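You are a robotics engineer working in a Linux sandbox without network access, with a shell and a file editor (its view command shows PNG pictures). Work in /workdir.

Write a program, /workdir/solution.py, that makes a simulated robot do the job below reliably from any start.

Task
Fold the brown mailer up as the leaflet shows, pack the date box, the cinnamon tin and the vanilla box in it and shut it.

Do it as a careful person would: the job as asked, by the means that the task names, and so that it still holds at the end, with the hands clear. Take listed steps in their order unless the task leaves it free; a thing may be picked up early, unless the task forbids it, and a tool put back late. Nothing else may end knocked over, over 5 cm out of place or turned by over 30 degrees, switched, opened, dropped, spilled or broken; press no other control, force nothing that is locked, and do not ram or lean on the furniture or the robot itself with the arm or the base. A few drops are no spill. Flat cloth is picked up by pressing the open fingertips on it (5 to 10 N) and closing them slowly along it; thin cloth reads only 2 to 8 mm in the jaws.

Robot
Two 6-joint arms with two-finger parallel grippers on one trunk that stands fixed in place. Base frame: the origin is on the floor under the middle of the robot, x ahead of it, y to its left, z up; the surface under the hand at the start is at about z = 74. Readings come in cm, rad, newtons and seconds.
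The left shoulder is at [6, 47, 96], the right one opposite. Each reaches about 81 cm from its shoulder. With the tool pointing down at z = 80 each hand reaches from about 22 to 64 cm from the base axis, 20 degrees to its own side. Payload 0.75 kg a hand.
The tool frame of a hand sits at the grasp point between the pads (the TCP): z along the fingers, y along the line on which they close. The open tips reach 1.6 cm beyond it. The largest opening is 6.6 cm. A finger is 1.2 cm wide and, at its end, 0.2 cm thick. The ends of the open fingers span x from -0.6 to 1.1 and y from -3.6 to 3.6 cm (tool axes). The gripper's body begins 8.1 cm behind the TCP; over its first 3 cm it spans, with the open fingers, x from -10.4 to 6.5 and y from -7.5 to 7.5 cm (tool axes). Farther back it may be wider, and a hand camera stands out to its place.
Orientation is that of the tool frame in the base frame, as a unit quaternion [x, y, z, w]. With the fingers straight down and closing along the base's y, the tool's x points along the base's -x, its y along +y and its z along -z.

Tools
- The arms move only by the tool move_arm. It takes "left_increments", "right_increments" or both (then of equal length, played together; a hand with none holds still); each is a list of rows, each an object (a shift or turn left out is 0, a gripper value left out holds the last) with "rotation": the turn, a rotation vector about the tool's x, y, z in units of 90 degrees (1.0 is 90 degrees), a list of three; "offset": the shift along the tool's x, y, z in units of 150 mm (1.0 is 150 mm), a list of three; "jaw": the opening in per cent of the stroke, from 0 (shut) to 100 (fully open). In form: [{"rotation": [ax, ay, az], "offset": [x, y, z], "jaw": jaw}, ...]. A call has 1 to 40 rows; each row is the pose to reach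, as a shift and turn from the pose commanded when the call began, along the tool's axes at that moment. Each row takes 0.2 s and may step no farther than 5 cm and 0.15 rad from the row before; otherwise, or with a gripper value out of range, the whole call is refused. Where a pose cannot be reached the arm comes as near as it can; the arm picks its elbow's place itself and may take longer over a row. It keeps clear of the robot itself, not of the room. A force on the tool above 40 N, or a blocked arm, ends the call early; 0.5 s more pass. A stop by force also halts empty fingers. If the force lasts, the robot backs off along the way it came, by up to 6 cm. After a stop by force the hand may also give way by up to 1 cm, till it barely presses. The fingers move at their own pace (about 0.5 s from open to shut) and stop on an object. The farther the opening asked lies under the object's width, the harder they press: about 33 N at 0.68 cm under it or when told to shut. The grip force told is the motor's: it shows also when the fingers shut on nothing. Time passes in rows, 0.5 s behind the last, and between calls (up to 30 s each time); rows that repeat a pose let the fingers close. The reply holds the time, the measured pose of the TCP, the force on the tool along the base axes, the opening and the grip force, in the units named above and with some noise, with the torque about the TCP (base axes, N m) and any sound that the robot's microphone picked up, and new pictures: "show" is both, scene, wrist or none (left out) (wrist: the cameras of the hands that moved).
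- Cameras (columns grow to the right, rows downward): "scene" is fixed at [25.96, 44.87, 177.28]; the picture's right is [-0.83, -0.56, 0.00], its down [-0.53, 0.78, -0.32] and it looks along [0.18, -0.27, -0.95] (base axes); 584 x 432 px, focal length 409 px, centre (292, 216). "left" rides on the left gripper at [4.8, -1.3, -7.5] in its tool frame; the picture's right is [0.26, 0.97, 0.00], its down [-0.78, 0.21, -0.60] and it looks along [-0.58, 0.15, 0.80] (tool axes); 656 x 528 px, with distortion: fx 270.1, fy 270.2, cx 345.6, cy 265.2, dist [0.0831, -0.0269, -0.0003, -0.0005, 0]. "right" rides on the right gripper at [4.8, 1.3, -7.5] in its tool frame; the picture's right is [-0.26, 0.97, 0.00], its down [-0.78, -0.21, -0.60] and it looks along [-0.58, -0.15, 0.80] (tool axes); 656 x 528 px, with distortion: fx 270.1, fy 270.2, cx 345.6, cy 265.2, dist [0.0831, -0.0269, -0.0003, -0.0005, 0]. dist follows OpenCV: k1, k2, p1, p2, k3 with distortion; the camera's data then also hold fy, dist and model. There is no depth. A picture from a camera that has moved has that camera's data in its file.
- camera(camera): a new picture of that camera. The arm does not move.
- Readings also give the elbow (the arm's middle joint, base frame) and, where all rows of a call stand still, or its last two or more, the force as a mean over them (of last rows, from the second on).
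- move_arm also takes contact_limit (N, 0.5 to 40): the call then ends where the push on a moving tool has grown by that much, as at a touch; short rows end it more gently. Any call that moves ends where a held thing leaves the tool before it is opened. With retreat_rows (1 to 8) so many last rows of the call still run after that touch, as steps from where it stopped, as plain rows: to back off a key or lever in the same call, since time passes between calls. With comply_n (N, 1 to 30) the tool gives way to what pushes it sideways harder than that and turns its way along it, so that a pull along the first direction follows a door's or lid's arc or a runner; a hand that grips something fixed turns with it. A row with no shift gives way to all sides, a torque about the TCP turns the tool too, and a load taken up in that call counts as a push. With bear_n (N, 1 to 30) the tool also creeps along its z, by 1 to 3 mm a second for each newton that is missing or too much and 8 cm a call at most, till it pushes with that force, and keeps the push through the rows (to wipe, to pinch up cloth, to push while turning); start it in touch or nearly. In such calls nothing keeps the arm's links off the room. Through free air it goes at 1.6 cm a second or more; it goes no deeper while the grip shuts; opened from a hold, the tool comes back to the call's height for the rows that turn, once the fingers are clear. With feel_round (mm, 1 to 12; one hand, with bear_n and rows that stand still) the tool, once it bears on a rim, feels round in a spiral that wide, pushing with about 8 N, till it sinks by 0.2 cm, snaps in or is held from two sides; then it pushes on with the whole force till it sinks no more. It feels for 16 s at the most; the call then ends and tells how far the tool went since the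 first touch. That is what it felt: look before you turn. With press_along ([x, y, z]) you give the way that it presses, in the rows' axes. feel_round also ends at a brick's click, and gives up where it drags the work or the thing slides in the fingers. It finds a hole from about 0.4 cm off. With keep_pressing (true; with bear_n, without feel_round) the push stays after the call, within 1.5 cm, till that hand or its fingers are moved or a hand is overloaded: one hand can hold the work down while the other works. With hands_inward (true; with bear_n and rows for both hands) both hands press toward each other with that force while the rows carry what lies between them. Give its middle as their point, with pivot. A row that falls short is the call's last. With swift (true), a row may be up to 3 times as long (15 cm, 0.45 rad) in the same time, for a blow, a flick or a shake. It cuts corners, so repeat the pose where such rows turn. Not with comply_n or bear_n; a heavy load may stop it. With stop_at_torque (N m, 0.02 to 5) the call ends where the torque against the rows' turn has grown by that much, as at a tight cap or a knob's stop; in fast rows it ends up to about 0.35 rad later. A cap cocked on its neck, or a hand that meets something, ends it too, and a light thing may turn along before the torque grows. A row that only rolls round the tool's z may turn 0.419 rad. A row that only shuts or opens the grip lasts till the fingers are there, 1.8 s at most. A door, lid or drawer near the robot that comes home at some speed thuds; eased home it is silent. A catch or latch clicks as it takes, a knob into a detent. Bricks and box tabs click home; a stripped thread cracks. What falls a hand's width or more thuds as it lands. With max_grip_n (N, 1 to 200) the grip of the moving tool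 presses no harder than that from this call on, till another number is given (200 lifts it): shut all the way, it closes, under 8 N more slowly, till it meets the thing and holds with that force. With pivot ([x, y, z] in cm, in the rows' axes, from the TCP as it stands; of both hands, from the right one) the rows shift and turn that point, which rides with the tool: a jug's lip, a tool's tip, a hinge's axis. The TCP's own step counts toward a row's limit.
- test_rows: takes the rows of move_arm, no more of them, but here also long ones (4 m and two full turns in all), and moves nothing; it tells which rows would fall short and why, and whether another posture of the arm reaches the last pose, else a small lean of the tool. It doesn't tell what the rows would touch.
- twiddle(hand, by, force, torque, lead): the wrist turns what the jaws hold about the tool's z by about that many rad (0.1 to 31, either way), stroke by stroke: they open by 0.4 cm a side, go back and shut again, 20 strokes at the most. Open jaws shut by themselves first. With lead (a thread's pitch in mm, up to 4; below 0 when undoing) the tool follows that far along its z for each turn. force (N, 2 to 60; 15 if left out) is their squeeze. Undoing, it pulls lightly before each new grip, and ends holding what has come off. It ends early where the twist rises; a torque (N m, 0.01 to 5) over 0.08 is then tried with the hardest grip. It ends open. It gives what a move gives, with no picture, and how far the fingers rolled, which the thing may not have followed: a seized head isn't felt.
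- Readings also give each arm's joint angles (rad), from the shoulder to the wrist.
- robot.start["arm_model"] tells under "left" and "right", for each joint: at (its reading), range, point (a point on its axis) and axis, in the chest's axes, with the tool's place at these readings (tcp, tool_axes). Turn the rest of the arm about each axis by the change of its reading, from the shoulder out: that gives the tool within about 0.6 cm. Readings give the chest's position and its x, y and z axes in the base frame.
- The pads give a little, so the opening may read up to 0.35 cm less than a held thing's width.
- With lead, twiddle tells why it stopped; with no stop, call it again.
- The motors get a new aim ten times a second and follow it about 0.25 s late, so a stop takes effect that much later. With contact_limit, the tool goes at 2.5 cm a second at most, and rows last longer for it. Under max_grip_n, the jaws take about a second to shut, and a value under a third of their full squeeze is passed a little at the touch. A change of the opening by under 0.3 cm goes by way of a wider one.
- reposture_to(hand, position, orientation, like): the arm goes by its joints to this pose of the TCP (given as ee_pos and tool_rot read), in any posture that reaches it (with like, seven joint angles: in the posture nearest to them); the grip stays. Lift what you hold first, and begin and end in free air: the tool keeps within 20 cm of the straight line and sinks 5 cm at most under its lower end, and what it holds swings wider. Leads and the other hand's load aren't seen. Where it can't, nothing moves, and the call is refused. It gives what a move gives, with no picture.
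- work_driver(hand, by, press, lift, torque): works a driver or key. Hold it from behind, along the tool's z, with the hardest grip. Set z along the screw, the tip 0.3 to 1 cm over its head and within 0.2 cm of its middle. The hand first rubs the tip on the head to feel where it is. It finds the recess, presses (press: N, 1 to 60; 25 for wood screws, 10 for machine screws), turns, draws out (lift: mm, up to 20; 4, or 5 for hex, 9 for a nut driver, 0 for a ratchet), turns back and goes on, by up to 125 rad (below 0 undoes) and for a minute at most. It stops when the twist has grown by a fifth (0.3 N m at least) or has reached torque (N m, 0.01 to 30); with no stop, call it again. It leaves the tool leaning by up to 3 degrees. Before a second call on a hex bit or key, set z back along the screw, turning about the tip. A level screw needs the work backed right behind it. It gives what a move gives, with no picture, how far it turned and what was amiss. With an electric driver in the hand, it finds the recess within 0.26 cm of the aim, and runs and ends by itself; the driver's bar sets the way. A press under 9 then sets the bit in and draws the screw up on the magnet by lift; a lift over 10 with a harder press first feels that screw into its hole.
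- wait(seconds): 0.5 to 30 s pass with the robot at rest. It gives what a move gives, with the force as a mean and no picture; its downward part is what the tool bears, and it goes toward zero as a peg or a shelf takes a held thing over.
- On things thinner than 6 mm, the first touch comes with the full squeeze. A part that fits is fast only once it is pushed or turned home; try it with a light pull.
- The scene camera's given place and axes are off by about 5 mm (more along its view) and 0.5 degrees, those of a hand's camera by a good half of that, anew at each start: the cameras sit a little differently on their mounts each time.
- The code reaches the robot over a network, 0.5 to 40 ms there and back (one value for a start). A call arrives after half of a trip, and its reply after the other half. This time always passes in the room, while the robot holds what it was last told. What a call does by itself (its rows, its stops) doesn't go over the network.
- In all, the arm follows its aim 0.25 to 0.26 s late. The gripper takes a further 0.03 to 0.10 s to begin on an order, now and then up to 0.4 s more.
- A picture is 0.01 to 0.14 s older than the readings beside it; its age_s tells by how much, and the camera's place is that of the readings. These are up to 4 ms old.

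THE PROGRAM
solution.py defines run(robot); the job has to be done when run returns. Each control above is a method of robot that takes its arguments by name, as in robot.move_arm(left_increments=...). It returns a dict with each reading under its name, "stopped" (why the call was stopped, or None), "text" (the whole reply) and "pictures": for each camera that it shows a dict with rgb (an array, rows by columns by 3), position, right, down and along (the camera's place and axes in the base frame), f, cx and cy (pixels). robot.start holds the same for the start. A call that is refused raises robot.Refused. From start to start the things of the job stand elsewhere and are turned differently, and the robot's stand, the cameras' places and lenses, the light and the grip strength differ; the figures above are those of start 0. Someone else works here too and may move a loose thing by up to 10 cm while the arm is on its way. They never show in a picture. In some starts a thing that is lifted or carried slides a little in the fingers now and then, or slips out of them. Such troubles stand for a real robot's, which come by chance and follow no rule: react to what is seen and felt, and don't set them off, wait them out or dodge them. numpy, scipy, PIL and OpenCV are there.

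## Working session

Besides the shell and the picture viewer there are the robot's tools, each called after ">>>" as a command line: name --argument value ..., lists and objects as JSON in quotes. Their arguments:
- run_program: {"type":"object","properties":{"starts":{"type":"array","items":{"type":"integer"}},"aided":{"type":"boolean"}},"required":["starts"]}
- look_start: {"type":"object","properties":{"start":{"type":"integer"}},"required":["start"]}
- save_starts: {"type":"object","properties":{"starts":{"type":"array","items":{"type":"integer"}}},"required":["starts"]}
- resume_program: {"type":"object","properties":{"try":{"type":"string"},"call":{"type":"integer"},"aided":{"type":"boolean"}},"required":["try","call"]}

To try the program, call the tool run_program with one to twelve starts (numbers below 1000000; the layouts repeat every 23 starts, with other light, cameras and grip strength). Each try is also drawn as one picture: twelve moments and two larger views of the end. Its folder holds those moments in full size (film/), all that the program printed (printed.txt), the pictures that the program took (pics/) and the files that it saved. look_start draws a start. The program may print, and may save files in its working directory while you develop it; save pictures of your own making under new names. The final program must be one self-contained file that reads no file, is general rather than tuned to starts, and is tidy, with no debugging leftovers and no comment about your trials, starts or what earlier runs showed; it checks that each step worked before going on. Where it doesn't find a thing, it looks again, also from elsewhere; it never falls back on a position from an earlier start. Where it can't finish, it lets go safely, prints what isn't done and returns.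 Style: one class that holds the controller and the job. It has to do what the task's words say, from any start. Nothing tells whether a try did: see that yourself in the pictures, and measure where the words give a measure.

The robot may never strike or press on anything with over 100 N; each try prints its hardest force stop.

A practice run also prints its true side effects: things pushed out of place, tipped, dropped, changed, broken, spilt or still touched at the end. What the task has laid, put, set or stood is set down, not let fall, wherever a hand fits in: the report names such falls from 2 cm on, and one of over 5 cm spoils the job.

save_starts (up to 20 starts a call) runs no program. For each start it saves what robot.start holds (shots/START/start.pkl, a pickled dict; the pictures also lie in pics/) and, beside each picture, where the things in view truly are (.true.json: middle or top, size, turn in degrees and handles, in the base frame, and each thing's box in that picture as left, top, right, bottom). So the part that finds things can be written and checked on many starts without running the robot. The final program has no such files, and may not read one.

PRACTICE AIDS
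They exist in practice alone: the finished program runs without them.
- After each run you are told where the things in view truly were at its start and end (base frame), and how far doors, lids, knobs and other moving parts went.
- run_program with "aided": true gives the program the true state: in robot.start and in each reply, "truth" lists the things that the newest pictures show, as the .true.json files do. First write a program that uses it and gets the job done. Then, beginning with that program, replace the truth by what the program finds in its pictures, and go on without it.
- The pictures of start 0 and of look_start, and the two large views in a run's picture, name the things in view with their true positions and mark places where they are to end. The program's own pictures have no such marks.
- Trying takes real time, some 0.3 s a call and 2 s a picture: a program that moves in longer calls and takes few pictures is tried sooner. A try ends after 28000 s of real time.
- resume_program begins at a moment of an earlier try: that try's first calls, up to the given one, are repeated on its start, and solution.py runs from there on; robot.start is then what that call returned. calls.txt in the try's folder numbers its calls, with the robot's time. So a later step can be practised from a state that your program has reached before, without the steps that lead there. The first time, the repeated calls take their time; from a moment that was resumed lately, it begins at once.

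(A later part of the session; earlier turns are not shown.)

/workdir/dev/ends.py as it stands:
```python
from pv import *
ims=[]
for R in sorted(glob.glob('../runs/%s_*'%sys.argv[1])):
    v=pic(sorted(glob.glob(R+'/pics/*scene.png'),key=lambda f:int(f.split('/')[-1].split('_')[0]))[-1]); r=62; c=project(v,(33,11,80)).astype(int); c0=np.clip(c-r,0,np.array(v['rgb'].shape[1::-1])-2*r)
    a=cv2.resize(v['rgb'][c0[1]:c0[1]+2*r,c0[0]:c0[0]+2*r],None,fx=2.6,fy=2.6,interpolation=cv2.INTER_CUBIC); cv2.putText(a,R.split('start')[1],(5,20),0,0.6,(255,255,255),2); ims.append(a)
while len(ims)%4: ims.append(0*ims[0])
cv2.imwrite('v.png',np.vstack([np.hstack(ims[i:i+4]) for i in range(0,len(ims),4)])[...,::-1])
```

>>> run_program --starts '[335,326,330,322,327,329,331,338,341,343,337,358]'

```text
start 335: the program ran to its end; ended at 873 s after 543 calls; force stops 0; side effects: none; picture: runs/090_start335/film.png
truly, at the start (base frame, cm): brown mailer middle [38.0, 10.7, 74.1], turned -59.0 degrees; date box middle [46.3, -38.8, 76.4], turned 73.0 degrees; brown mailer inside top [38.4, 10.9, 74.3], turned -59.0 degrees; cinnamon tin middle [38.0, -36.8, 76.4], turned 76.0 degrees; vanilla box middle [30.5, -34.9, 76.4], turned 79.0 degrees; brown mailer front wall middle [29.7, 5.6, 74.1], turned to 0.0 degrees (shut 90.0, open 0.0); goods board middle [38.5, -36.9, 74.8], turned 76.0 degrees; brown mailer right front ear middle [36.4, -5.2, 74.1], turned to -0.0 degrees (shut 90.0, open 0.0); brown mailer right outer wall middle [45.3, -1.3, 74.1], turned to 0.0 degrees (shut 90.0, open 0.0); brown mailer right wall top middle [47.3, -4.7, 74.1], turned to 0.0 degrees (shut 90.0, open 0.0); brown mailer back wall middle [46.4, 15.8, 74.1],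 turned to -0.0 degrees (shut 90.0, open 0.0); brown mailer left front ear middle [23.2, 16.6, 74.1], turned to -0.0 degrees (shut 90.0, open 0.0); brown mailer right back ear middle [52.9, 4.8, 74.1], turned to 0.0 degrees (shut 90.0, open 0.0); brown mailer right inner wall middle [49.4, -8.1, 74.1], turned to 0.0 degrees (shut 90.0, open 0.0); brown mailer left outer wall middle [30.8, 22.7, 74.1], turned to 0.0 degrees (shut 90.0, open 0.0); brown mailer left wall top middle [28.7, 26.1, 74.1], turned to 0.0 degrees (shut 90.0, open 0.0)
truly, at the end (base frame, cm): brown mailer middle [33.7, 12.1, 74.1], turned -5.0 degrees; date box middle [33.5, 12.2, 75.1], turned 86.0 degrees; brown mailer inside top [33.7, 12.5, 74.3], turned -5.0 degrees; cinnamon tin middle [33.5, 12.2, 76.8], turned 85.0 degrees; vanilla box middle [33.4, 11.8, 78.4], turned -5.0 degrees; goods board middle [38.5, -36.9, 74.8], turned 76.0 degrees; red napkin middle [65.3, 56.2, 77.5]
truly, parts that move: brown mailer front wall turns from 90 (shut) to 0 (open) degrees: 0 at the start, -0.7 to 91.9 on the way, 88.6 at the end; brown mailer right front ear turns from 90 (shut) to 0 (open) degrees: -0 at the start, -0 to 155.6 on the way, 89.6 at the end; brown mailer right outer wall turns from 90 (shut) to 0 (open) degrees: 0 at the start, -4.7 to 90.4 on the way, 89.7 at the end; brown mailer right wall top turns from 90 (shut) to 0 (open) degrees: 0 at the start, -1 to 98.3 on the way, 79.8 at the end; brown mailer back wall turns from 90 (shut) to 0 (open) degrees: -0 at the start, -0.1 to 92.8 on the way, 91 at the end; brown mailer left front ear turns from 90 (shut) to 0 (open) degrees: -0 at the start, -0 to 160.8 on the way, 89.7 at the end; brown mailer right back ear turns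 from 90 (shut) to 0 (open) degrees: 0 at the start, -72.8 to 150 on the way, 89.6 at the end; brown mailer right inner wall turns from 90 (shut) to 0 (open) degrees: 0 at the start, -0.8 to 111.3 on the way, 99.5 at the end
Trouble in getting the date box packed: the right arm was stopped on its way
Trouble in getting the date box packed: stopped in row 7 (right hand): the held thing left the tool; the commanded pose is now the measured one
The mailer is folded, packed and shut.

start 326: the program ran to its end; ended at 817 s after 483 calls; force stops 0; side effects: none; picture: runs/090_start326/film.png
truly, at the start (base frame, cm): brown mailer middle [30.7, 14.4, 74.1], turned -74.0 degrees; date box middle [40.5, -32.4, 76.4], turned -62.0 degrees; brown mailer inside top [31.1, 14.5, 74.3], turned -74.0 degrees; cinnamon tin middle [47.8, -28.0, 76.4], turned -59.0 degrees; vanilla box middle [54.3, -24.0, 76.4], turned -56.0 degrees; brown mailer right outer wall middle [34.5, 0.9, 74.1], turned to 0.0 degrees (shut 90.0, open 0.0); brown mailer right back ear middle [43.5, 4.7, 74.1], turned to 0.0 degrees (shut 90.0, open 0.0); brown mailer back wall middle [40.2, 17.1, 74.1], turned to -0.0 degrees (shut 90.0, open 0.0); brown mailer right wall top middle [35.6, -2.9, 74.1], turned to 0.0 degrees (shut 90.0, open 0.0); brown mailer right front ear middle [24.9, -0.5, 74.1], turned to -0.0 degrees (shut 90.0, open 0.0); brown mailer front wall middle [21.3, 11.8, 74.1], turned to 0.0 degrees (shut 90.0, open 0.0); brown mailer right inner wall middle [36.6, -6.7, 74.1], turned to 0.0 degrees (shut 90.0, open 0.0); brown mailer right lid wing middle [52.7, 8.2, 74.1], turned to 0.0 degrees (shut 90.0, open 0.0); brown mailer lid middle [49.5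, 19.7, 74.1], turned to -0.0 degrees (shut 90.0, open 0.0); brown mailer left outer wall middle [26.9, 27.9, 74.1], turned to 0.0 degrees (shut 90.0, open 0.0); brown mailer left back ear middle [36.6, 29.3, 74.1], turned to 0.0 degrees (shut 90.0, open 0.0)
truly, at the end (base frame, cm): brown mailer middle [33.3, 12.3, 74.1], turned -4.0 degrees; date box middle [33.0, 12.2, 75.1], turned -95.0 degrees; brown mailer inside top [33.3, 12.7, 74.3], turned -4.0 degrees; cinnamon tin middle [33.0, 12.4, 76.8], turned -95.0 degrees; vanilla box middle [32.9, 12.2, 78.4], turned 175.0 degrees; red napkin middle [60.3, 61.3, 77.5]; blue tea towel middle [65.6, 64.4, 75.9]; linen basket middle [67.7, 62.3, 77.2], turned 0.0 degrees; goods board middle [47.3, -28.2, 74.8], turned -59.0 degrees
truly, parts that move: brown mailer right outer wall turns from 90 (shut) to 0 (open) degrees: 0 at the start, -6.4 to 90.4 on the way, 89.7 at the end; brown mailer right back ear turns from 90 (shut) to 0 (open) degrees: 0 at the start, -75.5 to 149 on the way, 89.6 at the end; brown mailer back wall turns from 90 (shut) to 0 (open) degrees: -0 at the start, -0.3 to 161.4 on the way, 91 at the end; brown mailer right wall top turns from 90 (shut) to 0 (open) degrees: 0 at the start, -1 to 98.7 on the way, 80.7 at the end; brown mailer right front ear turns from 90 (shut) to 0 (open) degrees: -0 at the start, -0 to 147.7 on the way, 89.6 at the end; brown mailer front wall turns from 90 (shut) to 0 (open) degrees: 0 at the start, 0 to 90.8 on the way, 89.3 at the end; brown mailer right inner wall turns from 90 (shut) to 0 (open) degrees: 0 at the start, -0.7 to 109.6 on the way, 98.6 at the end; brown mailer right lid wing turns from 90 (shut) to 0 (open) degrees: 0 at the start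, 0 to 151.1 on the way, 90 at the end
The mailer is folded, packed and shut.

start 330: the program ran to its end; ended at 945 s after 579 calls; force stops 0; side effects: none; picture: runs/090_start330/film.png
truly, at the start (base frame, cm): brown mailer middle [32.4, 17.5, 74.1], turned -90.0 degrees; date box middle [42.5, -25.0, 76.4], turned -128.0 degrees; brown mailer inside top [32.8, 17.5, 74.3], turned -90.0 degrees; cinnamon tin middle [49.5, -29.8, 76.4], turned -124.0 degrees; vanilla box middle [55.9, -34.1, 76.4], turned -121.0 degrees; brown mailer right outer wall middle [32.5, 3.5, 74.1], turned to 0.0 degrees (shut 90.0, open 0.0); brown mailer right back ear middle [42.1, 4.8, 74.1], turned to 0.0 degrees (shut 90.0, open 0.0); brown mailer right wall top middle [32.5, -0.5, 74.1], turned to 0.0 degrees (shut 90.0, open 0.0); brown mailer back wall middle [42.2, 17.6, 74.1], turned to -0.0 degrees (shut 90.0, open 0.0); brown mailer right front ear middle [22.8, 4.7, 74.1], turned to 0.0 degrees (shut 90.0, open 0.0); brown mailer right inner wall middle [32.5, -4.4, 74.1], turned to 0.0 degrees (shut 90.0, open 0.0); goods board middle [49.1, -29.5, 74.8], turned -124.0 degrees; brown mailer front wall middle [22.6, 17.5, 74.1], turned to 0.0 degrees (shut 90.0, open 0.0); brown mailer right lid wing middle [51.9, 5.7, 74.1], turned to 0.0 degrees (shut 90.0, open 0.0); brown mailer lid middle [51.8, 17.6, 74.1], turned to -0.0 degrees (shut 90.0, open 0.0); brown mailer left back ear middle [42.0, 30.3, 74.1], turned to 0.0 degrees (shut 90.0, open 0.0)
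truly, at the end (base frame, cm): brown mailer middle [33.3, 11.9, 74.1], turned -5.0 degrees; date box middle [33.0, 12.1, 75.1], turned -95.0 degrees; brown mailer inside top [33.3, 12.3, 74.3], turned -5.0 degrees; cinnamon tin middle [33.0, 12.1, 76.8], turned -94.0 degrees; vanilla box middle [33.0, 11.6, 78.4], turned 175.0 degrees; red napkin middle [65.3, 61.2, 77.5]; goods board middle [49.1, -29.5, 74.8], turned -124.0 degrees
truly, parts that move: brown mailer right outer wall turns from 90 (shut) to 0 (open) degrees: 0 at the start, -5.8 to 90.3 on the way, 89.7 at the end; brown mailer right back ear turns from 90 (shut) to 0 (open) degrees: 0 at the start, -73.2 to 148.9 on the way, 89.6 at the end; brown mailer right wall top turns from 90 (shut) to 0 (open) degrees: 0 at the start, -1.4 to 98.3 on the way, 81 at the end; brown mailer back wall turns from 90 (shut) to 0 (open) degrees: -0 at the start, -0.1 to 93.3 on the way, 91.1 at the end; brown mailer right front ear turns from 90 (shut) to 0 (open) degrees: 0 at the start, -1.3 to 154.2 on the way, 89.6 at the end; brown mailer right inner wall turns from 90 (shut) to 0 (open) degrees: 0 at the start, -1.1 to 109.7 on the way, 98.4 at the end; brown mailer front wall turns from 90 (shut) to 0 (open) degrees: 0 at the start, -0.5 to 90.6 on the way, 88.9 at the end; brown mailer right lid wing turns from 90 (shut) to 0 (open) degrees: 0 at the start, 0 to 160.1 on the way, 95.5 at the end
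Trouble in getting the back wall up: the mailer has no clear way
Trouble in getting the left wall locked: the front is not in the right hand
The mailer is folded, packed and shut.

start 322: the program ran to its end; ended at 813 s after 486 calls; force stops 0; side effects: none; picture: runs/090_start322/film.png
truly, at the start (base frame, cm): brown mailer middle [35.3, 30.4, 74.1], turned -91.0 degrees; date box middle [36.7, -4.6, 76.4], turned -166.0 degrees; brown mailer inside top [35.7, 30.4, 74.3], turned -91.0 degrees; cinnamon tin middle [39.3, -12.7, 76.4], turned -162.0 degrees; vanilla box middle [41.6, -20.0, 76.4], turned -159.0 degrees; goods board middle [39.1, -12.2, 74.8], turned -162.0 degrees; brown mailer right inner wall middle [35.1, 8.5, 74.1], turned to 0.0 degrees (shut 90.0, open 0.0); brown mailer right wall top middle [35.1, 12.4, 74.1], turned to 0.0 degrees (shut 90.0, open 0.0); brown mailer right outer wall middle [35.2, 16.4, 74.1], turned to 0.0 degrees (shut 90.0, open 0.0); brown mailer back wall middle [45.2, 30.3, 74.1], turned to -0.0 degrees (shut 90.0, open 0.0); brown mailer front wall middle [25.6, 30.5, 74.1], turned to 0.0 degrees (shut 90.0, open 0.0); brown mailer right front ear middle [25.5, 17.8, 74.1], turned to -0.0 degrees (shut 90.0, open 0.0); brown mailer right back ear middle [44.8, 17.5, 74.1], turned to 0.0 degrees (shut 90.0, open 0.0); brown mailer left outer wall middle [35.5, 44.4, 74.1], turned to 0.0 degrees (shut 90.0, open 0.0); brown mailer left back ear middle [45.2, 43.0, 74.1], turned to 0.0 degrees (shut 90.0, open 0.0); brown mailer lid middle [54.8, 30.1, 74.1], turned to -0.0 degrees (shut 90.0, open 0.0)
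truly, at the end (base frame, cm): brown mailer middle [32.8, 12.9, 74.1], turned -5.0 degrees; date box middle [32.4, 13.0, 75.1], turned -95.0 degrees; brown mailer inside top [32.8, 13.3, 74.3], turned -5.0 degrees; cinnamon tin middle [32.5, 13.0, 76.8], turned -95.0 degrees; vanilla box middle [32.5, 12.4, 78.4], turned 175.0 degrees; red napkin middle [60.3, 76.2, 77.5]
truly, parts that move: brown mailer right inner wall turns from 90 (shut) to 0 (open) degrees: 0 at the start, -1.2 to 104.6 on the way, 99.5 at the end; brown mailer right wall top turns from 90 (shut) to 0 (open) degrees: 0 at the start, -1.5 to 98.1 on the way, 79.9 at the end; brown mailer right outer wall turns from 90 (shut) to 0 (open) degrees: 0 at the start, -5.1 to 90.4 on the way, 89.7 at the end; brown mailer back wall turns from 90 (shut) to 0 (open) degrees: -0 at the start, -0.6 to 155.5 on the way, 91 at the end; brown mailer front wall turns from 90 (shut) to 0 (open) degrees: 0 at the start, 0 to 90.1 on the way, 89.3 at the end; brown mailer right front ear turns from 90 (shut) to 0 (open) degrees: -0 at the start, -0 to 149.5 on the way, 89.6 at the end; brown mailer right back ear turns from 90 (shut) to 0 (open) degrees: 0 at the start, -71.1 to 148.2 on the way, 89.6 at the end; brown mailer left outer wall turns from 90 (shut) to 0 (open) degrees: 0 at the start, -0.4 to 90.4 on the way, 89.7 at the end
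The mailer is folded, packed and shut.

start 327: the program ran to its end; ended at 800 s after 463 calls; force stops 0; side effects: none; picture: runs/090_start327/film.png
truly, at the start (base frame, cm): brown mailer middle [36.3, 28.6, 74.1], turned -66.0 degrees; date box middle [59.5, -12.3, 76.4], turned 81.0 degrees; brown mailer inside top [36.7, 28.8, 74.3], turned -66.0 degrees; cinnamon tin middle [51.0, -11.5, 76.4], turned 84.0 degrees; vanilla box middle [43.4, -10.7, 76.4], turned 87.0 degrees; brown mailer back wall middle [45.3, 32.5, 74.1], turned to -0.0 degrees (shut 90.0, open 0.0); brown mailer right outer wall middle [41.9, 15.8, 74.1], turned to 0.0 degrees (shut 90.0, open 0.0); brown mailer right back ear middle [50.3, 20.8, 74.1], turned to 0.0 degrees (shut 90.0, open 0.0); brown mailer right wall top middle [43.5, 12.1, 74.1], turned to 0.0 degrees (shut 90.0, open 0.0); brown mailer front wall middle [27.4, 24.7, 74.1], turned to 0.0 degrees (shut 90.0, open 0.0); brown mailer right front ear middle [32.5, 13.1, 74.1], turned to -0.0 degrees (shut 90.0, open 0.0); brown mailer right inner wall middle [45.1, 8.5, 74.1], turned to 0.0 degrees (shut 90.0, open 0.0); brown mailer lid middle [54.2, 36.4, 74.1], turned to -0.0 degrees (shut 90.0, open 0.0); brown mailer right lid wing middle [58.9, 25.4, 74.1], turned to 0.0 degrees (shut 90.0, open 0.0); goods board middle [51.5, -11.5, 74.8], turned 84.0 degrees; brown mailer left back ear middle [40.1, 44.2, 74.1], turned to 0.0 degrees (shut 90.0, open 0.0)
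truly, at the end (base frame, cm): brown mailer middle [33.7, 12.9, 74.1], turned -1.0 degrees; date box middle [33.5, 13.4, 75.1], turned 89.0 degrees; brown mailer inside top [33.7, 13.3, 74.3], turned -1.0 degrees; vanilla box middle [33.4, 12.7, 78.4], turned -1.0 degrees; red napkin middle [60.3, 71.2, 77.5]; blue tea towel middle [65.7, 74.4, 75.9]
truly, parts that move: brown mailer back wall turns from 90 (shut) to 0 (open) degrees: -0 at the start, -0.3 to 93.1 on the way, 91 at the end; brown mailer right outer wall turns from 90 (shut) to 0 (open) degrees: 0 at the start, -5.4 to 90.4 on the way, 89.7 at the end; brown mailer right back ear turns from 90 (shut) to 0 (open) degrees: 0 at the start, -72.7 to 150 on the way, 89.6 at the end; brown mailer right wall top turns from 90 (shut) to 0 (open) degrees: 0 at the start, -1.2 to 98.3 on the way, 79.5 at the end; brown mailer front wall turns from 90 (shut) to 0 (open) degrees: 0 at the start, 0 to 89.8 on the way, 89.3 at the end; brown mailer right front ear turns from 90 (shut) to 0 (open) degrees: -0 at the start, -0 to 153.5 on the way, 89.6 at the end; brown mailer right inner wall turns from 90 (shut) to 0 (open) degrees: 0 at the start, -0.9 to 111.1 on the way, 99.8 at the end; brown mailer lid turns from 90 (shut) to 0 (open) degrees: -0 at the start, -6.5 to 91.2 on the way, 91.2 at the end
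The mailer is folded, packed and shut.

start 329: the program ran to its end; ended at 818 s after 486 calls; force stops 0; side effects: none; picture: runs/090_start329/film.png
truly, at the start (base frame, cm): brown mailer middle [27.4, 32.5, 74.1], turned -93.0 degrees; date box middle [42.8, -5.3, 76.4], turned 164.0 degrees; brown mailer inside top [27.8, 32.4, 74.3], turned -93.0 degrees; cinnamon tin middle [40.9, -13.6, 76.4], turned 167.0 degrees; vanilla box middle [39.2, -21.1, 76.4], turned 170.0 degrees; brown mailer back wall middle [37.2, 32.0, 74.1], turned to -0.0 degrees (shut 90.0, open 0.0); brown mailer lid middle [46.8, 31.6, 74.1], turned to -0.0 degrees (shut 90.0, open 0.0); brown mailer left back ear middle [37.7, 44.8, 74.1], turned to 0.0 degrees (shut 90.0, open 0.0); brown mailer left lid wing middle [47.4, 43.5, 74.1], turned to 0.0 degrees (shut 90.0, open 0.0); brown mailer left outer wall middle [28.1, 46.5, 74.1], turned to 0.0 degrees (shut 90.0, open 0.0); brown mailer right back ear middle [36.5, 19.3, 74.1], turned to 0.0 degrees (shut 90.0, open 0.0); brown mailer right lid wing middle [46.3, 19.6, 74.1], turned to 0.0 degrees (shut 90.0, open 0.0); brown mailer tuck flap middle [56.1, 31.2, 74.1], turned to -0.0 degrees (shut 90.0, open 0.0); brown mailer left wall top middle [28.2, 50.4, 74.1], turned to 0.0 degrees (shut 90.0, open 0.0); brown mailer right outer wall middle [26.8, 18.5, 74.1], turned to 0.0 degrees (shut 90.0, open 0.0); brown mailer front wall middle [17.6, 32.9, 74.1], turned to 0.0 degrees (shut 90.0, open 0.0)
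truly, at the end (base frame, cm): brown mailer middle [33.7, 11.5, 74.1], turned -3.0 degrees; date box middle [33.5, 11.6, 75.1], turned -93.0 degrees; brown mailer inside top [33.7, 11.9, 74.3], turned -3.0 degrees; cinnamon tin middle [33.6, 11.2, 76.8], turned 87.0 degrees; vanilla box middle [33.8, 11.1, 78.4], turned -3.0 degrees; red napkin middle [60.3, 76.2, 77.5]
truly, parts that move: brown mailer back wall turns from 90 (shut) to 0 (open) degrees: -0 at the start, -0.7 to 93.1 on the way, 91.1 at the end; brown mailer lid turns from 90 (shut) to 0 (open) degrees: -0 at the start, -6.9 to 91.2 on the way, 91.2 at the end; brown mailer left back ear turns from 90 (shut) to 0 (open) degrees: 0 at the start, -66.1 to 148.9 on the way, 89.6 at the end; brown mailer left lid wing turns from 90 (shut) to 0 (open) degrees: 0 at the start, 0 to 139.7 on the way, 89.2 at the end; brown mailer left outer wall turns from 90 (shut) to 0 (open) degrees: 0 at the start, -0.1 to 90.4 on the way, 89.7 at the end; brown mailer right back ear turns from 90 (shut) to 0 (open) degrees: 0 at the start, -72.9 to 151.6 on the way, 89.6 at the end; brown mailer right lid wing turns from 90 (shut) to 0 (open) degrees: 0 at the start, 0 to 162.2 on the way, 96.8 at the end; brown mailer tuck flap turns from 90 (shut) to 0 (open) degrees: -0 at the start, -0.5 to 104.9 on the way, 88.5 at the end
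The mailer is folded, packed and shut.

start 331: the program ran to its end; ended at 819 s after 498 calls; force stops 0; side effects: none; picture: runs/090_start331/film.png
truly, at the start (base frame, cm): brown mailer middle [38.4, 31.9, 74.1], turned -92.0 degrees; date box middle [35.1, -21.4, 76.4], turned -4.0 degrees; brown mailer inside top [38.8, 31.8, 74.3], turned -92.0 degrees; cinnamon tin middle [35.1, -12.9, 76.4], turned 0.0 degrees; vanilla box middle [35.2, -5.2, 76.4], turned 3.0 degrees; brown mailer left back ear middle [48.5, 44.2, 74.1], turned to 0.0 degrees (shut 90.0, open 0.0); brown mailer back wall middle [48.2, 31.5, 74.1], turned to -0.0 degrees (shut 90.0, open 0.0); brown mailer left outer wall middle [38.9, 45.9, 74.1], turned to 0.0 degrees (shut 90.0, open 0.0); brown mailer left lid wing middle [58.3, 43.0, 74.1], turned to 0.0 degrees (shut 90.0, open 0.0); brown mailer left wall top middle [39.1, 49.8, 74.1], turned to 0.0 degrees (shut 90.0, open 0.0); brown mailer lid middle [57.8, 31.1, 74.1], turned to -0.0 degrees (shut 90.0, open 0.0); brown mailer left inner wall middle [39.3, 53.8, 74.1], turned to 0.0 degrees (shut 90.0, open 0.0); brown mailer left front ear middle [29.2, 45.0, 74.1], turned to -0.0 degrees (shut 90.0, open 0.0); brown mailer front wall middle [28.6, 32.3, 74.1], turned to 0.0 degrees (shut 90.0, open 0.0); goods board middle [35.1, -13.4, 74.8], turned 0.0 degrees; brown mailer right back ear middle [47.5, 18.7, 74.1], turned to 0.0 degrees (shut 90.0, open 0.0)
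truly, at the end (base frame, cm): brown mailer middle [34.3, 11.1, 74.1], turned -3.0 degrees; date box middle [34.0, 10.9, 75.1], turned -93.0 degrees; brown mailer inside top [34.3, 11.5, 74.3], turned -3.0 degrees; cinnamon tin middle [34.2, 10.8, 76.8], turned -93.0 degrees; vanilla box middle [34.0, 10.3, 78.4], turned 177.0 degrees; red napkin middle [65.3, 76.3, 77.5]
truly, parts that move: brown mailer left back ear turns from 90 (shut) to 0 (open) degrees: 0 at the start, -66.7 to 150.4 on the way, 89.6 at the end; brown mailer back wall turns from 90 (shut) to 0 (open) degrees: -0 at the start, -0.4 to 161 on the way, 91 at the end; brown mailer left outer wall turns from 90 (shut) to 0 (open) degrees: 0 at the start, -0.7 to 90.4 on the way, 89.7 at the end; brown mailer left lid wing turns from 90 (shut) to 0 (open) degrees: 0 at the start, 0 to 133.9 on the way, 89.2 at the end; brown mailer left wall top turns from 90 (shut) to 0 (open) degrees: 0 at the start, 0 to 98.3 on the way, 89.9 at the end; brown mailer lid turns from 90 (shut) to 0 (open) degrees: -0 at the start, -6.3 to 91.2 on the way, 91.2 at the end; brown mailer left inner wall turns from 90 (shut) to 0 (open) degrees: 0 at the start, 0 to 110.3 on the way, 89.5 at the end; brown mailer left front ear turns from 90 (shut) to 0 (open) degrees: -0 at the start, -0 to 166.5 on the way, 89.6 at the end
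Trouble in getting the vanilla box packed: the vanilla box is not in the hand
The mailer is folded, packed and shut.

start 338: the program ran to its end; ended at 798 s after 479 calls; force stops 0; side effects: none; picture: runs/090_start338/film.png
truly, at the start (base frame, cm): brown mailer middle [34.4, 32.0, 74.1], turned -114.0 degrees; date box middle [34.6, -19.7, 76.4], turned -46.0 degrees; brown mailer inside top [34.8, 31.9, 74.3], turned -114.0 degrees; cinnamon tin middle [40.3, -13.4, 76.4], turned -42.0 degrees; vanilla box middle [45.5, -7.7, 76.4], turned -39.0 degrees; brown mailer back wall middle [43.4, 28.1, 74.1], turned to -0.0 degrees (shut 90.0, open 0.0); brown mailer left back ear middle [48.4, 39.9, 74.1], turned to 0.0 degrees (shut 90.0, open 0.0); brown mailer left outer wall middle [40.0, 44.9, 74.1], turned to 0.0 degrees (shut 90.0, open 0.0); brown mailer left wall top middle [41.6, 48.5, 74.1], turned to 0.0 degrees (shut 90.0, open 0.0); brown mailer front wall middle [25.5, 35.9, 74.1], turned to 0.0 degrees (shut 90.0, open 0.0); brown mailer left front ear middle [30.7, 47.6, 74.1], turned to -0.0 degrees (shut 90.0, open 0.0); brown mailer lid middle [52.3, 24.2, 74.1], turned to -0.0 degrees (shut 90.0, open 0.0); brown mailer left lid wing middle [57.0, 35.2, 74.1], turned to 0.0 degrees (shut 90.0, open 0.0); brown mailer left inner wall middle [43.2, 52.1, 74.1], turned to 0.0 degrees (shut 90.0, open 0.0); brown mailer right back ear middle [38.2, 16.5, 74.1], turned to 0.0 degrees (shut 90.0, open 0.0); brown mailer right outer wall middle [28.8, 19.2, 74.1], turned to 0.0 degrees (shut 90.0, open 0.0)
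truly, at the end (base frame, cm): brown mailer middle [33.2, 13.7, 74.1], turned -3.0 degrees; date box middle [32.8, 13.6, 75.1], turned -94.0 degrees; brown mailer inside top [33.3, 14.1, 74.3], turned -3.0 degrees; cinnamon tin middle [32.9, 13.7, 76.8], turned -94.0 degrees; vanilla box middle [32.7, 13.5, 78.4], turned 175.0 degrees; red napkin middle [65.3, 76.2, 77.5]
truly, parts that move: brown mailer back wall turns from 90 (shut) to 0 (open) degrees: -0 at the start, -0.1 to 93.7 on the way, 91.1 at the end; brown mailer left back ear turns from 90 (shut) to 0 (open) degrees: 0 at the start, -65.3 to 151.9 on the way, 89.6 at the end; brown mailer left outer wall turns from 90 (shut) to 0 (open) degrees: 0 at the start, -0.4 to 90.4 on the way, 89.7 at the end; brown mailer left wall top turns from 90 (shut) to 0 (open) degrees: 0 at the start, 0 to 98 on the way, 81.9 at the end; brown mailer front wall turns from 90 (shut) to 0 (open) degrees: 0 at the start, 0 to 89.8 on the way, 88.1 at the end; brown mailer left front ear turns from 90 (shut) to 0 (open) degrees: -0 at the start, -0 to 156.5 on the way, 89.7 at the end; brown mailer lid turns from 90 (shut) to 0 (open) degrees: -0 at the start, -5.6 to 91.2 on the way, 91.2 at the end; brown mailer left lid wing turns from 90 (shut) to 0 (open) degrees: 0 at the start, 0 to 151.4 on the way, 90.1 at the end
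The mailer is folded, packed and shut.

start 341: the program ran to its end; ended at 831 s after 498 calls; force stops 0; side effects: none; picture: runs/090_start341/film.png
truly, at the start (base frame, cm): brown mailer middle [37.5, 28.7, 74.1], turned -90.0 degrees; date box middle [44.6, -7.0, 76.4], turned 172.0 degrees; brown mailer inside top [37.9, 28.7, 74.3], turned -90.0 degrees; cinnamon tin middle [43.9, -15.5, 76.4], turned 175.0 degrees; vanilla box middle [43.3, -23.1, 76.4], turned 179.0 degrees; brown mailer right inner wall middle [37.4, 6.8, 74.1], turned to 0.0 degrees (shut 90.0, open 0.0); goods board middle [44.0, -15.0, 74.8], turned 175.0 degrees; brown mailer right wall top middle [37.4, 10.7, 74.1], turned to 0.0 degrees (shut 90.0, open 0.0); brown mailer right front ear middle [27.8, 16.0, 74.1], turned to 0.0 degrees (shut 90.0, open 0.0); brown mailer right outer wall middle [37.4, 14.7, 74.1], turned to 0.0 degrees (shut 90.0, open 0.0); brown mailer front wall middle [27.7, 28.7, 74.1], turned to 0.0 degrees (shut 90.0, open 0.0); brown mailer right back ear middle [47.1, 15.8, 74.1], turned to 0.0 degrees (shut 90.0, open 0.0); brown mailer back wall middle [47.3, 28.6, 74.1], turned to -0.0 degrees (shut 90.0, open 0.0); brown mailer right lid wing middle [56.9, 16.6, 74.1], turned to 0.0 degrees (shut 90.0, open 0.0); brown mailer left outer wall middle [37.6, 42.7, 74.1], turned to 0.0 degrees (shut 90.0, open 0.0); brown mailer lid middle [57.0, 28.5, 74.1], turned to -0.0 degrees (shut 90.0, open 0.0)
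truly, at the end (base frame, cm): brown mailer middle [33.4, 12.4, 74.1], turned -3.0 degrees; date box middle [33.5, 12.6, 75.1], turned -93.0 degrees; brown mailer inside top [33.4, 12.8, 74.3], turned -3.0 degrees; cinnamon tin middle [33.3, 12.1, 76.8], turned 86.0 degrees; vanilla box middle [33.2, 11.9, 78.4], turned -3.0 degrees
truly, parts that move: brown mailer right inner wall turns from 90 (shut) to 0 (open) degrees: 0 at the start, -0.7 to 108.6 on the way, 98.7 at the end; brown mailer right wall top turns from 90 (shut) to 0 (open) degrees: 0 at the start, -1 to 99 on the way, 80.7 at the end; brown mailer right front ear turns from 90 (shut) to 0 (open) degrees: 0 at the start, 0 to 152.1 on the way, 89.6 at the end; brown mailer right outer wall turns from 90 (shut) to 0 (open) degrees: 0 at the start, -4.8 to 90.4 on the way, 89.7 at the end; brown mailer front wall turns from 90 (shut) to 0 (open) degrees: 0 at the start, 0 to 91.1 on the way, 89.3 at the end; brown mailer right back ear turns from 90 (shut) to 0 (open) degrees: 0 at the start, -70.5 to 150.5 on the way, 89.6 at the end; brown mailer back wall turns from 90 (shut) to 0 (open) degrees: -0 at the start, -0.3 to 92 on the way, 91.1 at the end; brown mailer right lid wing turns from 90 (shut) to 0 (open) degrees: 0 at the start, 0 to 161.3 on the way, 96.3 at the end
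Trouble in getting the date box packed: the date box is not in the hand
The mailer is folded, packed and shut.

start 343: the program ran to its end; ended at 830 s after 491 calls; force stops 0; side effects: none; picture: runs/090_start343/film.png
truly, at the start (base frame, cm): brown mailer middle [49.9, 30.7, 74.1], turned 6.0 degrees; date box middle [42.3, -9.3, 76.4], turned 150.0 degrees; brown mailer inside top [49.8, 31.1, 74.3], turned 6.0 degrees; cinnamon tin middle [38.5, -16.9, 76.4], turned 154.0 degrees; vanilla box middle [35.0, -23.8, 76.4], turned 157.0 degrees; goods board middle [38.7, -16.4, 74.8], turned 153.0 degrees; brown mailer left wall top middle [32.0, 28.9, 74.1], turned to 0.0 degrees (shut 90.0, open 0.0); brown mailer left outer wall middle [35.9, 29.3, 74.1], turned to 0.0 degrees (shut 90.0, open 0.0); brown mailer left front ear middle [38.1, 19.8, 74.1], turned to -0.0 degrees (shut 90.0, open 0.0); brown mailer left inner wall middle [28.1, 28.5, 74.1], turned to 0.0 degrees (shut 90.0, open 0.0); brown mailer left back ear middle [36.2, 39.1, 74.1], turned to 0.0 degrees (shut 90.0, open 0.0); brown mailer front wall middle [50.8, 21.0, 74.1], turned to 0.0 degrees (shut 90.0, open 0.0); brown mailer back wall middle [48.9, 40.5, 74.1], turned to -0.0 degrees (shut 90.0, open 0.0); brown mailer left lid wing middle [36.1, 48.9, 74.1], turned to 0.0 degrees (shut 90.0, open 0.0); brown mailer lid middle [47.9, 50.1, 74.1], turned to -0.0 degrees (shut 90.0, open 0.0); brown mailer right front ear middle [63.5, 22.3, 74.1], turned to -0.0 degrees (shut 90.0, open 0.0)
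truly, at the end (base frame, cm): brown mailer middle [33.6, 11.9, 74.1], turned -2.0 degrees; date box middle [33.5, 11.9, 75.1], turned 87.0 degrees; brown mailer inside top [33.6, 12.3, 74.3], turned -2.0 degrees; cinnamon tin middle [33.4, 12.2, 76.8], turned 88.0 degrees; vanilla box middle [33.4, 11.5, 78.4], turned -2.0 degrees; red napkin middle [65.4, 71.2, 77.5]
truly, parts that move: brown mailer left wall top turns from 90 (shut) to 0 (open) degrees: 0 at the start, 0 to 98.3 on the way, 82.2 at the end; brown mailer left outer wall turns from 90 (shut) to 0 (open) degrees: 0 at the start, -0.4 to 90.4 on the way, 89.7 at the end; brown mailer left front ear turns from 90 (shut) to 0 (open) degrees: -0 at the start, -0 to 161.8 on the way, 89.7 at the end; brown mailer left inner wall turns from 90 (shut) to 0 (open) degrees: 0 at the start, 0 to 107.7 on the way, 97.2 at the end; brown mailer left back ear turns from 90 (shut) to 0 (open) degrees: 0 at the start, -65.4 to 148.8 on the way, 89.6 at the end; brown mailer front wall turns from 90 (shut) to 0 (open) degrees: 0 at the start, 0 to 89.7 on the way, 89.3 at the end; brown mailer back wall turns from 90 (shut) to 0 (open) degrees: -0 at the start, -0.4 to 160.1 on the way, 91.1 at the end; brown mailer left lid wing turns from 90 (shut) to 0 (open) degrees: 0 at the start, 0 to 150.5 on the way, 89.5 at the end
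The mailer is folded, packed and shut.

start 337: the program ran to its end; ended at 802 s after 472 calls; force stops 0; side effects: none; picture: runs/090_start337/film.png
truly, at the start (base frame, cm): brown mailer middle [44.4, 27.6, 74.1], turned -32.0 degrees; date box middle [35.4, -25.3, 76.4], turned -2.0 degrees; brown mailer inside top [44.6, 28.0, 74.3], turned -32.0 degrees; cinnamon tin middle [35.2, -16.8, 76.4], turned 1.0 degrees; vanilla box middle [35.0, -9.1, 76.4], turned 4.0 degrees; brown mailer front wall middle [39.3, 19.3, 74.1], turned to 0.0 degrees (shut 90.0, open 0.0); brown mailer left front ear middle [28.4, 26.1, 74.1], turned to -0.0 degrees (shut 90.0, open 0.0); brown mailer right front ear middle [50.2, 12.7, 74.1], turned to -0.0 degrees (shut 90.0, open 0.0); brown mailer left outer wall middle [32.5, 35.0, 74.1], turned to 0.0 degrees (shut 90.0, open 0.0); goods board middle [35.2, -17.3, 74.8], turned 1.0 degrees; brown mailer left wall top middle [29.1, 37.1, 74.1], turned to 0.0 degrees (shut 90.0, open 0.0); brown mailer left inner wall middle [25.7, 39.1, 74.1], turned to 0.0 degrees (shut 90.0, open 0.0); brown mailer right outer wall middle [56.3, 20.3, 74.1], turned to 0.0 degrees (shut 90.0, open 0.0); brown mailer back wall middle [49.5, 36.0, 74.1], turned to -0.0 degrees (shut 90.0, open 0.0); brown mailer right wall top middle [59.7, 18.2, 74.1], turned to 0.0 degrees (shut 90.0, open 0.0); brown mailer left back ear middle [38.6, 42.6, 74.1], turned to 0.0 degrees (shut 90.0, open 0.0)
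truly, at the end (base frame, cm): brown mailer middle [33.3, 12.2, 74.1], turned -3.0 degrees; date box middle [33.1, 12.5, 75.1], turned -94.0 degrees; brown mailer inside top [33.3, 12.6, 74.3], turned -3.0 degrees; cinnamon tin middle [33.3, 12.5, 76.8], turned -94.0 degrees; vanilla box middle [33.1, 12.0, 78.4], turned -4.0 degrees; red napkin middle [60.3, 71.2, 77.5]; blue tea towel middle [65.7, 74.4, 75.9]
truly, parts that move: brown mailer front wall turns from 90 (shut) to 0 (open) degrees: 0 at the start, -0.1 to 91.1 on the way, 89.3 at the end; brown mailer left front ear turns from 90 (shut) to 0 (open) degrees: -0 at the start, -0 to 160.5 on the way, 89.6 at the end; brown mailer right front ear turns from 90 (shut) to 0 (open) degrees: -0 at the start, -0 to 157.6 on the way, 89.7 at the end; brown mailer left outer wall turns from 90 (shut) to 0 (open) degrees: 0 at the start, -0.6 to 90.4 on the way, 89.7 at the end; brown mailer left wall top turns from 90 (shut) to 0 (open) degrees: 0 at the start, 0 to 95.2 on the way, 79.9 at the end; brown mailer left inner wall turns from 90 (shut) to 0 (open) degrees: 0 at the start, 0 to 106.1 on the way, 99.4 at the end; brown mailer right outer wall turns from 90 (shut) to 0 (open) degrees: 0 at the start, -6.9 to 90.4 on the way, 89.7 at the end; brown mailer back wall turns from 90 (shut) to 0 (open) degrees: -0 at the start, -0.2 to 94.7 on the way, 91.1 at the end
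The mailer is folded, packed and shut.

start 358: the program ran to its end; ended at 793 s after 468 calls; force stops 0; side effects: none; picture: runs/090_start358/film.png
truly, at the start (base frame, cm): brown mailer middle [38.0, 10.7, 74.1], turned -59.0 degrees; date box middle [46.3, -38.8, 76.4], turned 73.0 degrees; brown mailer inside top [38.4, 10.9, 74.3], turned -59.0 degrees; cinnamon tin middle [38.0, -36.8, 76.4], turned 76.0 degrees; vanilla box middle [30.5, -34.9, 76.4], turned 79.0 degrees; brown mailer front wall middle [29.7, 5.6, 74.1], turned to 0.0 degrees (shut 90.0, open 0.0); brown mailer right front ear middle [36.4, -5.2, 74.1], turned to -0.0 degrees (shut 90.0, open 0.0); brown mailer right outer wall middle [45.3, -1.3, 74.1], turned to 0.0 degrees (shut 90.0, open 0.0); brown mailer back wall middle [46.4, 15.8, 74.1], turned to -0.0 degrees (shut 90.0, open 0.0); brown mailer left front ear middle [23.2, 16.6, 74.1], turned to -0.0 degrees (shut 90.0, open 0.0); goods board middle [38.5, -36.9, 74.8], turned 76.0 degrees; brown mailer left outer wall middle [30.8, 22.7, 74.1], turned to 0.0 degrees (shut 90.0, open 0.0); brown mailer right wall top middle [47.3, -4.7, 74.1], turned to 0.0 degrees (shut 90.0, open 0.0); brown mailer right back ear middle [52.9, 4.8, 74.1], turned to 0.0 degrees (shut 90.0, open 0.0); brown mailer left wall top middle [28.7, 26.1, 74.1], turned to 0.0 degrees (shut 90.0, open 0.0); brown mailer right inner wall middle [49.4, -8.1, 74.1], turned to 0.0 degrees (shut 90.0, open 0.0)
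truly, at the end (base frame, cm): brown mailer middle [33.4, 12.0, 74.1], turned -4.0 degrees; date box middle [33.2, 12.0, 75.1], turned 86.0 degrees; brown mailer inside top [33.4, 12.4, 74.3], turned -4.0 degrees; cinnamon tin middle [33.2, 12.2, 76.8], turned 86.0 degrees; vanilla box middle [33.2, 11.5, 78.4], turned -4.0 degrees; goods board middle [38.5, -36.9, 74.8], turned 76.0 degrees; red napkin middle [65.3, 56.2, 77.5]
truly, parts that move: brown mailer front wall turns from 90 (shut) to 0 (open) degrees: 0 at the start, -0.5 to 91.1 on the way, 88.5 at the end; brown mailer right front ear turns from 90 (shut) to 0 (open) degrees: -0 at the start, -0 to 157.1 on the way, 89.7 at the end; brown mailer right outer wall turns from 90 (shut) to 0 (open) degrees: 0 at the start, -5.8 to 90.4 on the way, 89.7 at the end; brown mailer back wall turns from 90 (shut) to 0 (open) degrees: -0 at the start, -0.1 to 93 on the way, 91.1 at the end; brown mailer left front ear turns from 90 (shut) to 0 (open) degrees: -0 at the start, -0 to 159.2 on the way, 89.6 at the end; brown mailer left outer wall turns from 90 (shut) to 0 (open) degrees: 0 at the start, -0.4 to 90.4 on the way, 89.7 at the end; brown mailer right wall top turns from 90 (shut) to 0 (open) degrees: 0 at the start, -1 to 98.4 on the way, 81.7 at the end; brown mailer right back ear turns from 90 (shut) to 0 (open) degrees: 0 at the start, -73.2 to 151.7 on the way, 89.6 at the end
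The mailer is folded, packed and shut.
```

```bash
cd /workdir/dev && OMP_NUM_THREADS=1 python3 ends.py 090; cp v.png v_ends.png; for s in 335 330 327 331 341; do echo $s; ls ../runs/090_start$s/pics/*.png | sed 's/.*\///;s/.png//;s/_scene/s/;s/_right/r/;s/_left/l/' | tail -n +18 | tr '\n' ' '; echo; done; grep -v -E "s (move_arm|camera|reposture_to|wait)$" ../runs/090_start335/calls.txt | head; grep -n "def pack" -B75 -A40 ../src/p7_job.py
```

```text
335
060r 065s 066s 070s 078s 118s 134s 153s 162s 167s 171s 173s 175s 189s 191s 194s 203s 219s 221s 233s 239s 241s 243s 245s 247s 249s 254s 278s 299s 303s 307s 316s 326s 328s 341s 365s 367s 368s 381s 387s 392s 396s 397s 410s 412s 421s 422s 426r 440s 441s 442s 446r 458s 459s 460s 464r 472r 477r 482s 483s 487r 496r 501r 506s 507s 512r 523r 528r 533s 539s 552s 556s 562s 567s 582s 
330
064r 069s 070s 074s 082s 108s 124s 143s 157s 158s 163s 175s 180s 184s 186s 200s 213s 214s 220s 234s 238s 247s 252s 256s 258s 273s 275s 278s 287s 302s 304s 316s 322s 324s 326s 328s 330s 332s 337s 357s 378s 382s 386s 394s 403s 405s 416s 435s 437s 438s 450s 456s 461s 465s 466s 478s 480s 488s 489s 494r 502r 507r 512s 513s 518r 526r 531r 536s 537s 542r 554r 559r 564s 570s 584s 588s 594s 599s 614s 
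327
067r 071s 072s 076s 084s 105s 121s 139s 148s 153s 157s 159s 173s 175s 178s 188s 204s 206s 218s 238s 260s 264s 268s 277s 287s 289s 301s 319s 321s 322s 335s 341s 346s 350s 351s 363s 365s 373s 374s 379r 388r 393r 398s 399s 404r 412r 417r 422s 423s 428r 440r 445r 450s 456s 469s 473s 479s 484s 499s 
331
065s 066s 070s 078s 100s 118s 137s 146s 151s 155s 157s 171s 173s 176s 185s 201s 203s 215s 222s 224s 226s 228s 230s 236s 255s 276s 280s 284s 293s 303s 305s 317s 336s 338s 339s 352s 358s 363s 367s 368s 381s 383s 392s 393s 397r 406r 411r 416s 417s 421r 430r 435r 440s 441s 446r 458s 459s 460s 464r 475r 480r 485s 491s 504s 508s 514s 519s 534s 
341
063r 067s 068s 072s 080s 101s 119s 137s 146s 151s 155s 157s 171s 173s 176s 185s 201s 203s 215s 222s 224s 226s 228s 230s 236s 257s 278s 282s 286s 295s 305s 307s 319s 338s 340s 341s 354s 360s 365s 369s 370s 383s 385s 394s 395s 399r 410s 411s 412s 416r 428r 433r 438s 439s 443r 452r 457r 462s 463s 467r 476r 481r 486s 492s 505s 509s 515s 520s 535s 
473-        """Takes the right hand to where its camera looks down on a spot (x, y) of the table."""
474-        spot = np.array([*spot, TABLE])
475-        self.move("right", jaw=STROKE)
476-        self.approach("right", (self.stay_at(tool(spot, self.bearing("right", spot), tilt, roll) @ shift((0, 0, -24)))
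477-                                for tilt, roll in itertools.product((10, 25, 40), rolls)))
478-
479-    def seek(self, name):
480-        """Whether a good lies outside the mailer. If the scene camera does not show it, the right hand looks too."""
481-        self.find_goods()
482-        for roll in (0, 90, -90):
483-            if name not in self.goods:
484-                with contextlib.suppress(RuntimeError):
485-                    self.overlook(self.board.mean(0), [roll])
486-                    self.spot_goods(self.look("right"))
487-        return name in self.goods
488-
489-    def take(self, name):
490-        """Takes a good from where it lies, and lifts it."""
491-        spot, others = self.goods[name], self.arm_points("left", self.aim["left"], STROKE)
492-        plan = next(self.vetted("right", self.taking_plans(name), np.vstack(others), 0.1), None)
493-        require(plan, f"the {name} is out of reach")
494-        self.move("right", jaw=plan["steps"][0][1])
495-        self.travel("right", plan["chain"][0])
496-        seen = self.fit_good(name, spot, (0.6, 0.6, 0, 0, 0, 0.08))
497-        still = seen is not None and np.abs(place(seen - spot, good_points(name))).max() < 1.5 + self.slack
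498-        require(still, f"the {name} has been moved")
499-        self.note("right", f"take {name} seen {(np.linalg.inv(spot) @ seen)[:2, 3]}")
500-        high, low, taking = (seen @ np.linalg.inv(spot) @ frame for frame in plan["path"])
501-        self.move("right", low)
502-        self.move("right", taking, step=0.8, hold=1)
503-        self.move("right", jaw=0, hold=4)
504-        self.load = {"name": name, "in hand": plan["in hand"], "from": plan["chain"][0], "back": taking}
505-        self.note("right", "gripped")
506-        require(abs(self.reply["right_width"] - GOODS[name][1] + 0.1) < 0.4, f"the {name} is not in the hand")
507-        self.move("right", low, high, step=1.8, hold=1)
508-
509-    def put_back(self):
510-        """Sets the good that the right hand holds down where it was taken."""
511-        if self.reply["right_width"] > 1:
512-            position = self.here("right")[:3, 3]
513-            way = position - self.load["back"][:3, 3]
514-            if way[2] > 1 or np.linalg.norm(way[:2]) > 2:
515-                self.move("right", shift(max(TABLE + 13 - position[2], 0) * UP) @ self.aimed("right"), step=1.5)
516-                self.travel("right", self.load["from"])
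517-            self.move("right", shift(0.2 * UP) @ self.load["back"], step=1.2, hold=1)
518-            self.move("right", jaw=STROKE, hold=2)
519-        self.load = None
520-
521-    def set_down(self, name):
522-        """Sets the good that the right hand holds down in the mailer, and looks whether it lies there."""
523-        plan = next(self.vetted("right", self.setting_plans(name, self.load["in hand"]), margin=0.1), None)
524-        require(plan, f"the {name} cannot be set down")
525-        self.travel("right", plan["chain"][0])
526-        self.move("right", plan["path"][1], step=1.8, hold=1)
527-        seen = self.fit_good(name, self.here("right") @ self.load["in hand"], (0.6, 0.1, 0.2, 0, 0.08, 0.02))
528-        require(seen is not None and self.reply["right_width"] > 1, f"the {name} has left the hand")
529-        slid = (np.linalg.inv(self.here("right") @ self.load["in hand"]) @ seen)[0, 3]
530-        self.note("right", f"slid {slid:.2f}")
531-        if abs(slid) > (0.3 if lies_across(name) else 2.0):
532-            self.load["in hand"] = self.load["in hand"] @ shift((slid, 0, 0))
533-            plans = ({**other, "from": plan["chain"][0]} for other in self.setting_plans(name, self.load["in hand"]))
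534-            plan = next(self.vetted("right", plans, margin=-0.2), None)
535-            require(plan, f"the {name} has slid too far")
536-        _, over, low, setting = plan["path"]
537-        self.move("right", over, low, step=1.2, hold=1)
538-        self.move("right", setting, step=0.4, hold=1)
539-        self.note("right", "down")
540-        spot = self.here("right") @ self.load["in hand"]
541-        require(spot[2, 3] < (setting @ self.load["in hand"])[2, 3] + 1.2, f"the {name} does not go in")
542-        self.move("right", jaw=plan["steps"][-1][1], hold=2)
543-        self.load = None
544-        self.move("right", low, over, step=1.5, hold=1)
545-        self.check_packed(name, spot)
546-        self.move("right", plan["path"][0])
547-
548:    def pack(self, name):
549-        """Packs a good. One that is found nowhere else may have got into the mailer on an earlier attempt."""
550-        self.bring_to(PACKING)
551-        if name not in self.packed:
552-            if self.seek(name):
553-                self.take(name)
554-                self.set_down(name)
555-            else:
556-                self.overlook(place(self.box, (0, -3, 0))[:2], (180, 0, 90, -90))
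557-                self.check_packed(name, self.berths(name)[0])
558-        self.park("right")
559-        self.observe()
560-
561-    def check_packed(self, name, spot):
562-        """Looks from above whether a good lies in the mailer, about at this spot."""
563-        level = shift((CARD + sum(GOODS[other][2] for other in self.packed)) * UP) @ on_table(*footing(spot))
564-        seen = self.fit_good(name, level, (1, 1, 0, 0, 0, 0.15))
565-        inside = seen is not None and over_panel("floor", (np.linalg.inv(self.box) @ seen)[:2, 3], -2)
566-        require(inside, f"the {name} is not to be seen in the mailer")
567-        self.note("right", f"packed at {footing(np.linalg.inv(self.box) @ seen)}")
568-        self.packed.append(name)
569-
570-    # ------------------------------------------------------------------------------------------ the lid
571-
572-    def crease_flap(self):
573-        """Bends the tuck flap over, so far that it springs back half of the way and stays springy."""
574-        angles = np.linspace((self.folds["flap"], self.folds["back"]), (86, 90), 11)[1:]
575-        states = [{"flap": flap, "lid": 0.1 * flap, "back": back} for flap, back in angles]
576-        steps = self.pinch("left", "flap", self.pinch_plans("flap", [(-6.4, 29.8)], (-35, -25, -15), states, 4.0), 0.2)
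577-        self.follow("left", steps, step=1.2, hold=1)
578-        self.robot.wait(seconds=10)
579-        self.follow("left", steps[-2:4:-1], step=1.5)
580-        self.let_go("left", 3)
581-        self.assume({"flap": 48, "lid": 0, "back": 90})
582-        self.observe_lid()
583-        require(self.folds["flap"] > 30, "the tuck flap is not creased")
584-
585-    def tuck_flap(self):
586-        """The right hand guides the flap in behind the front wall while the left one pushes the lid down.
587-        Returns the left hand's further steps."""
588-        if self.folds["flap"] < 35 and self.folds["lid"] < 20:
```

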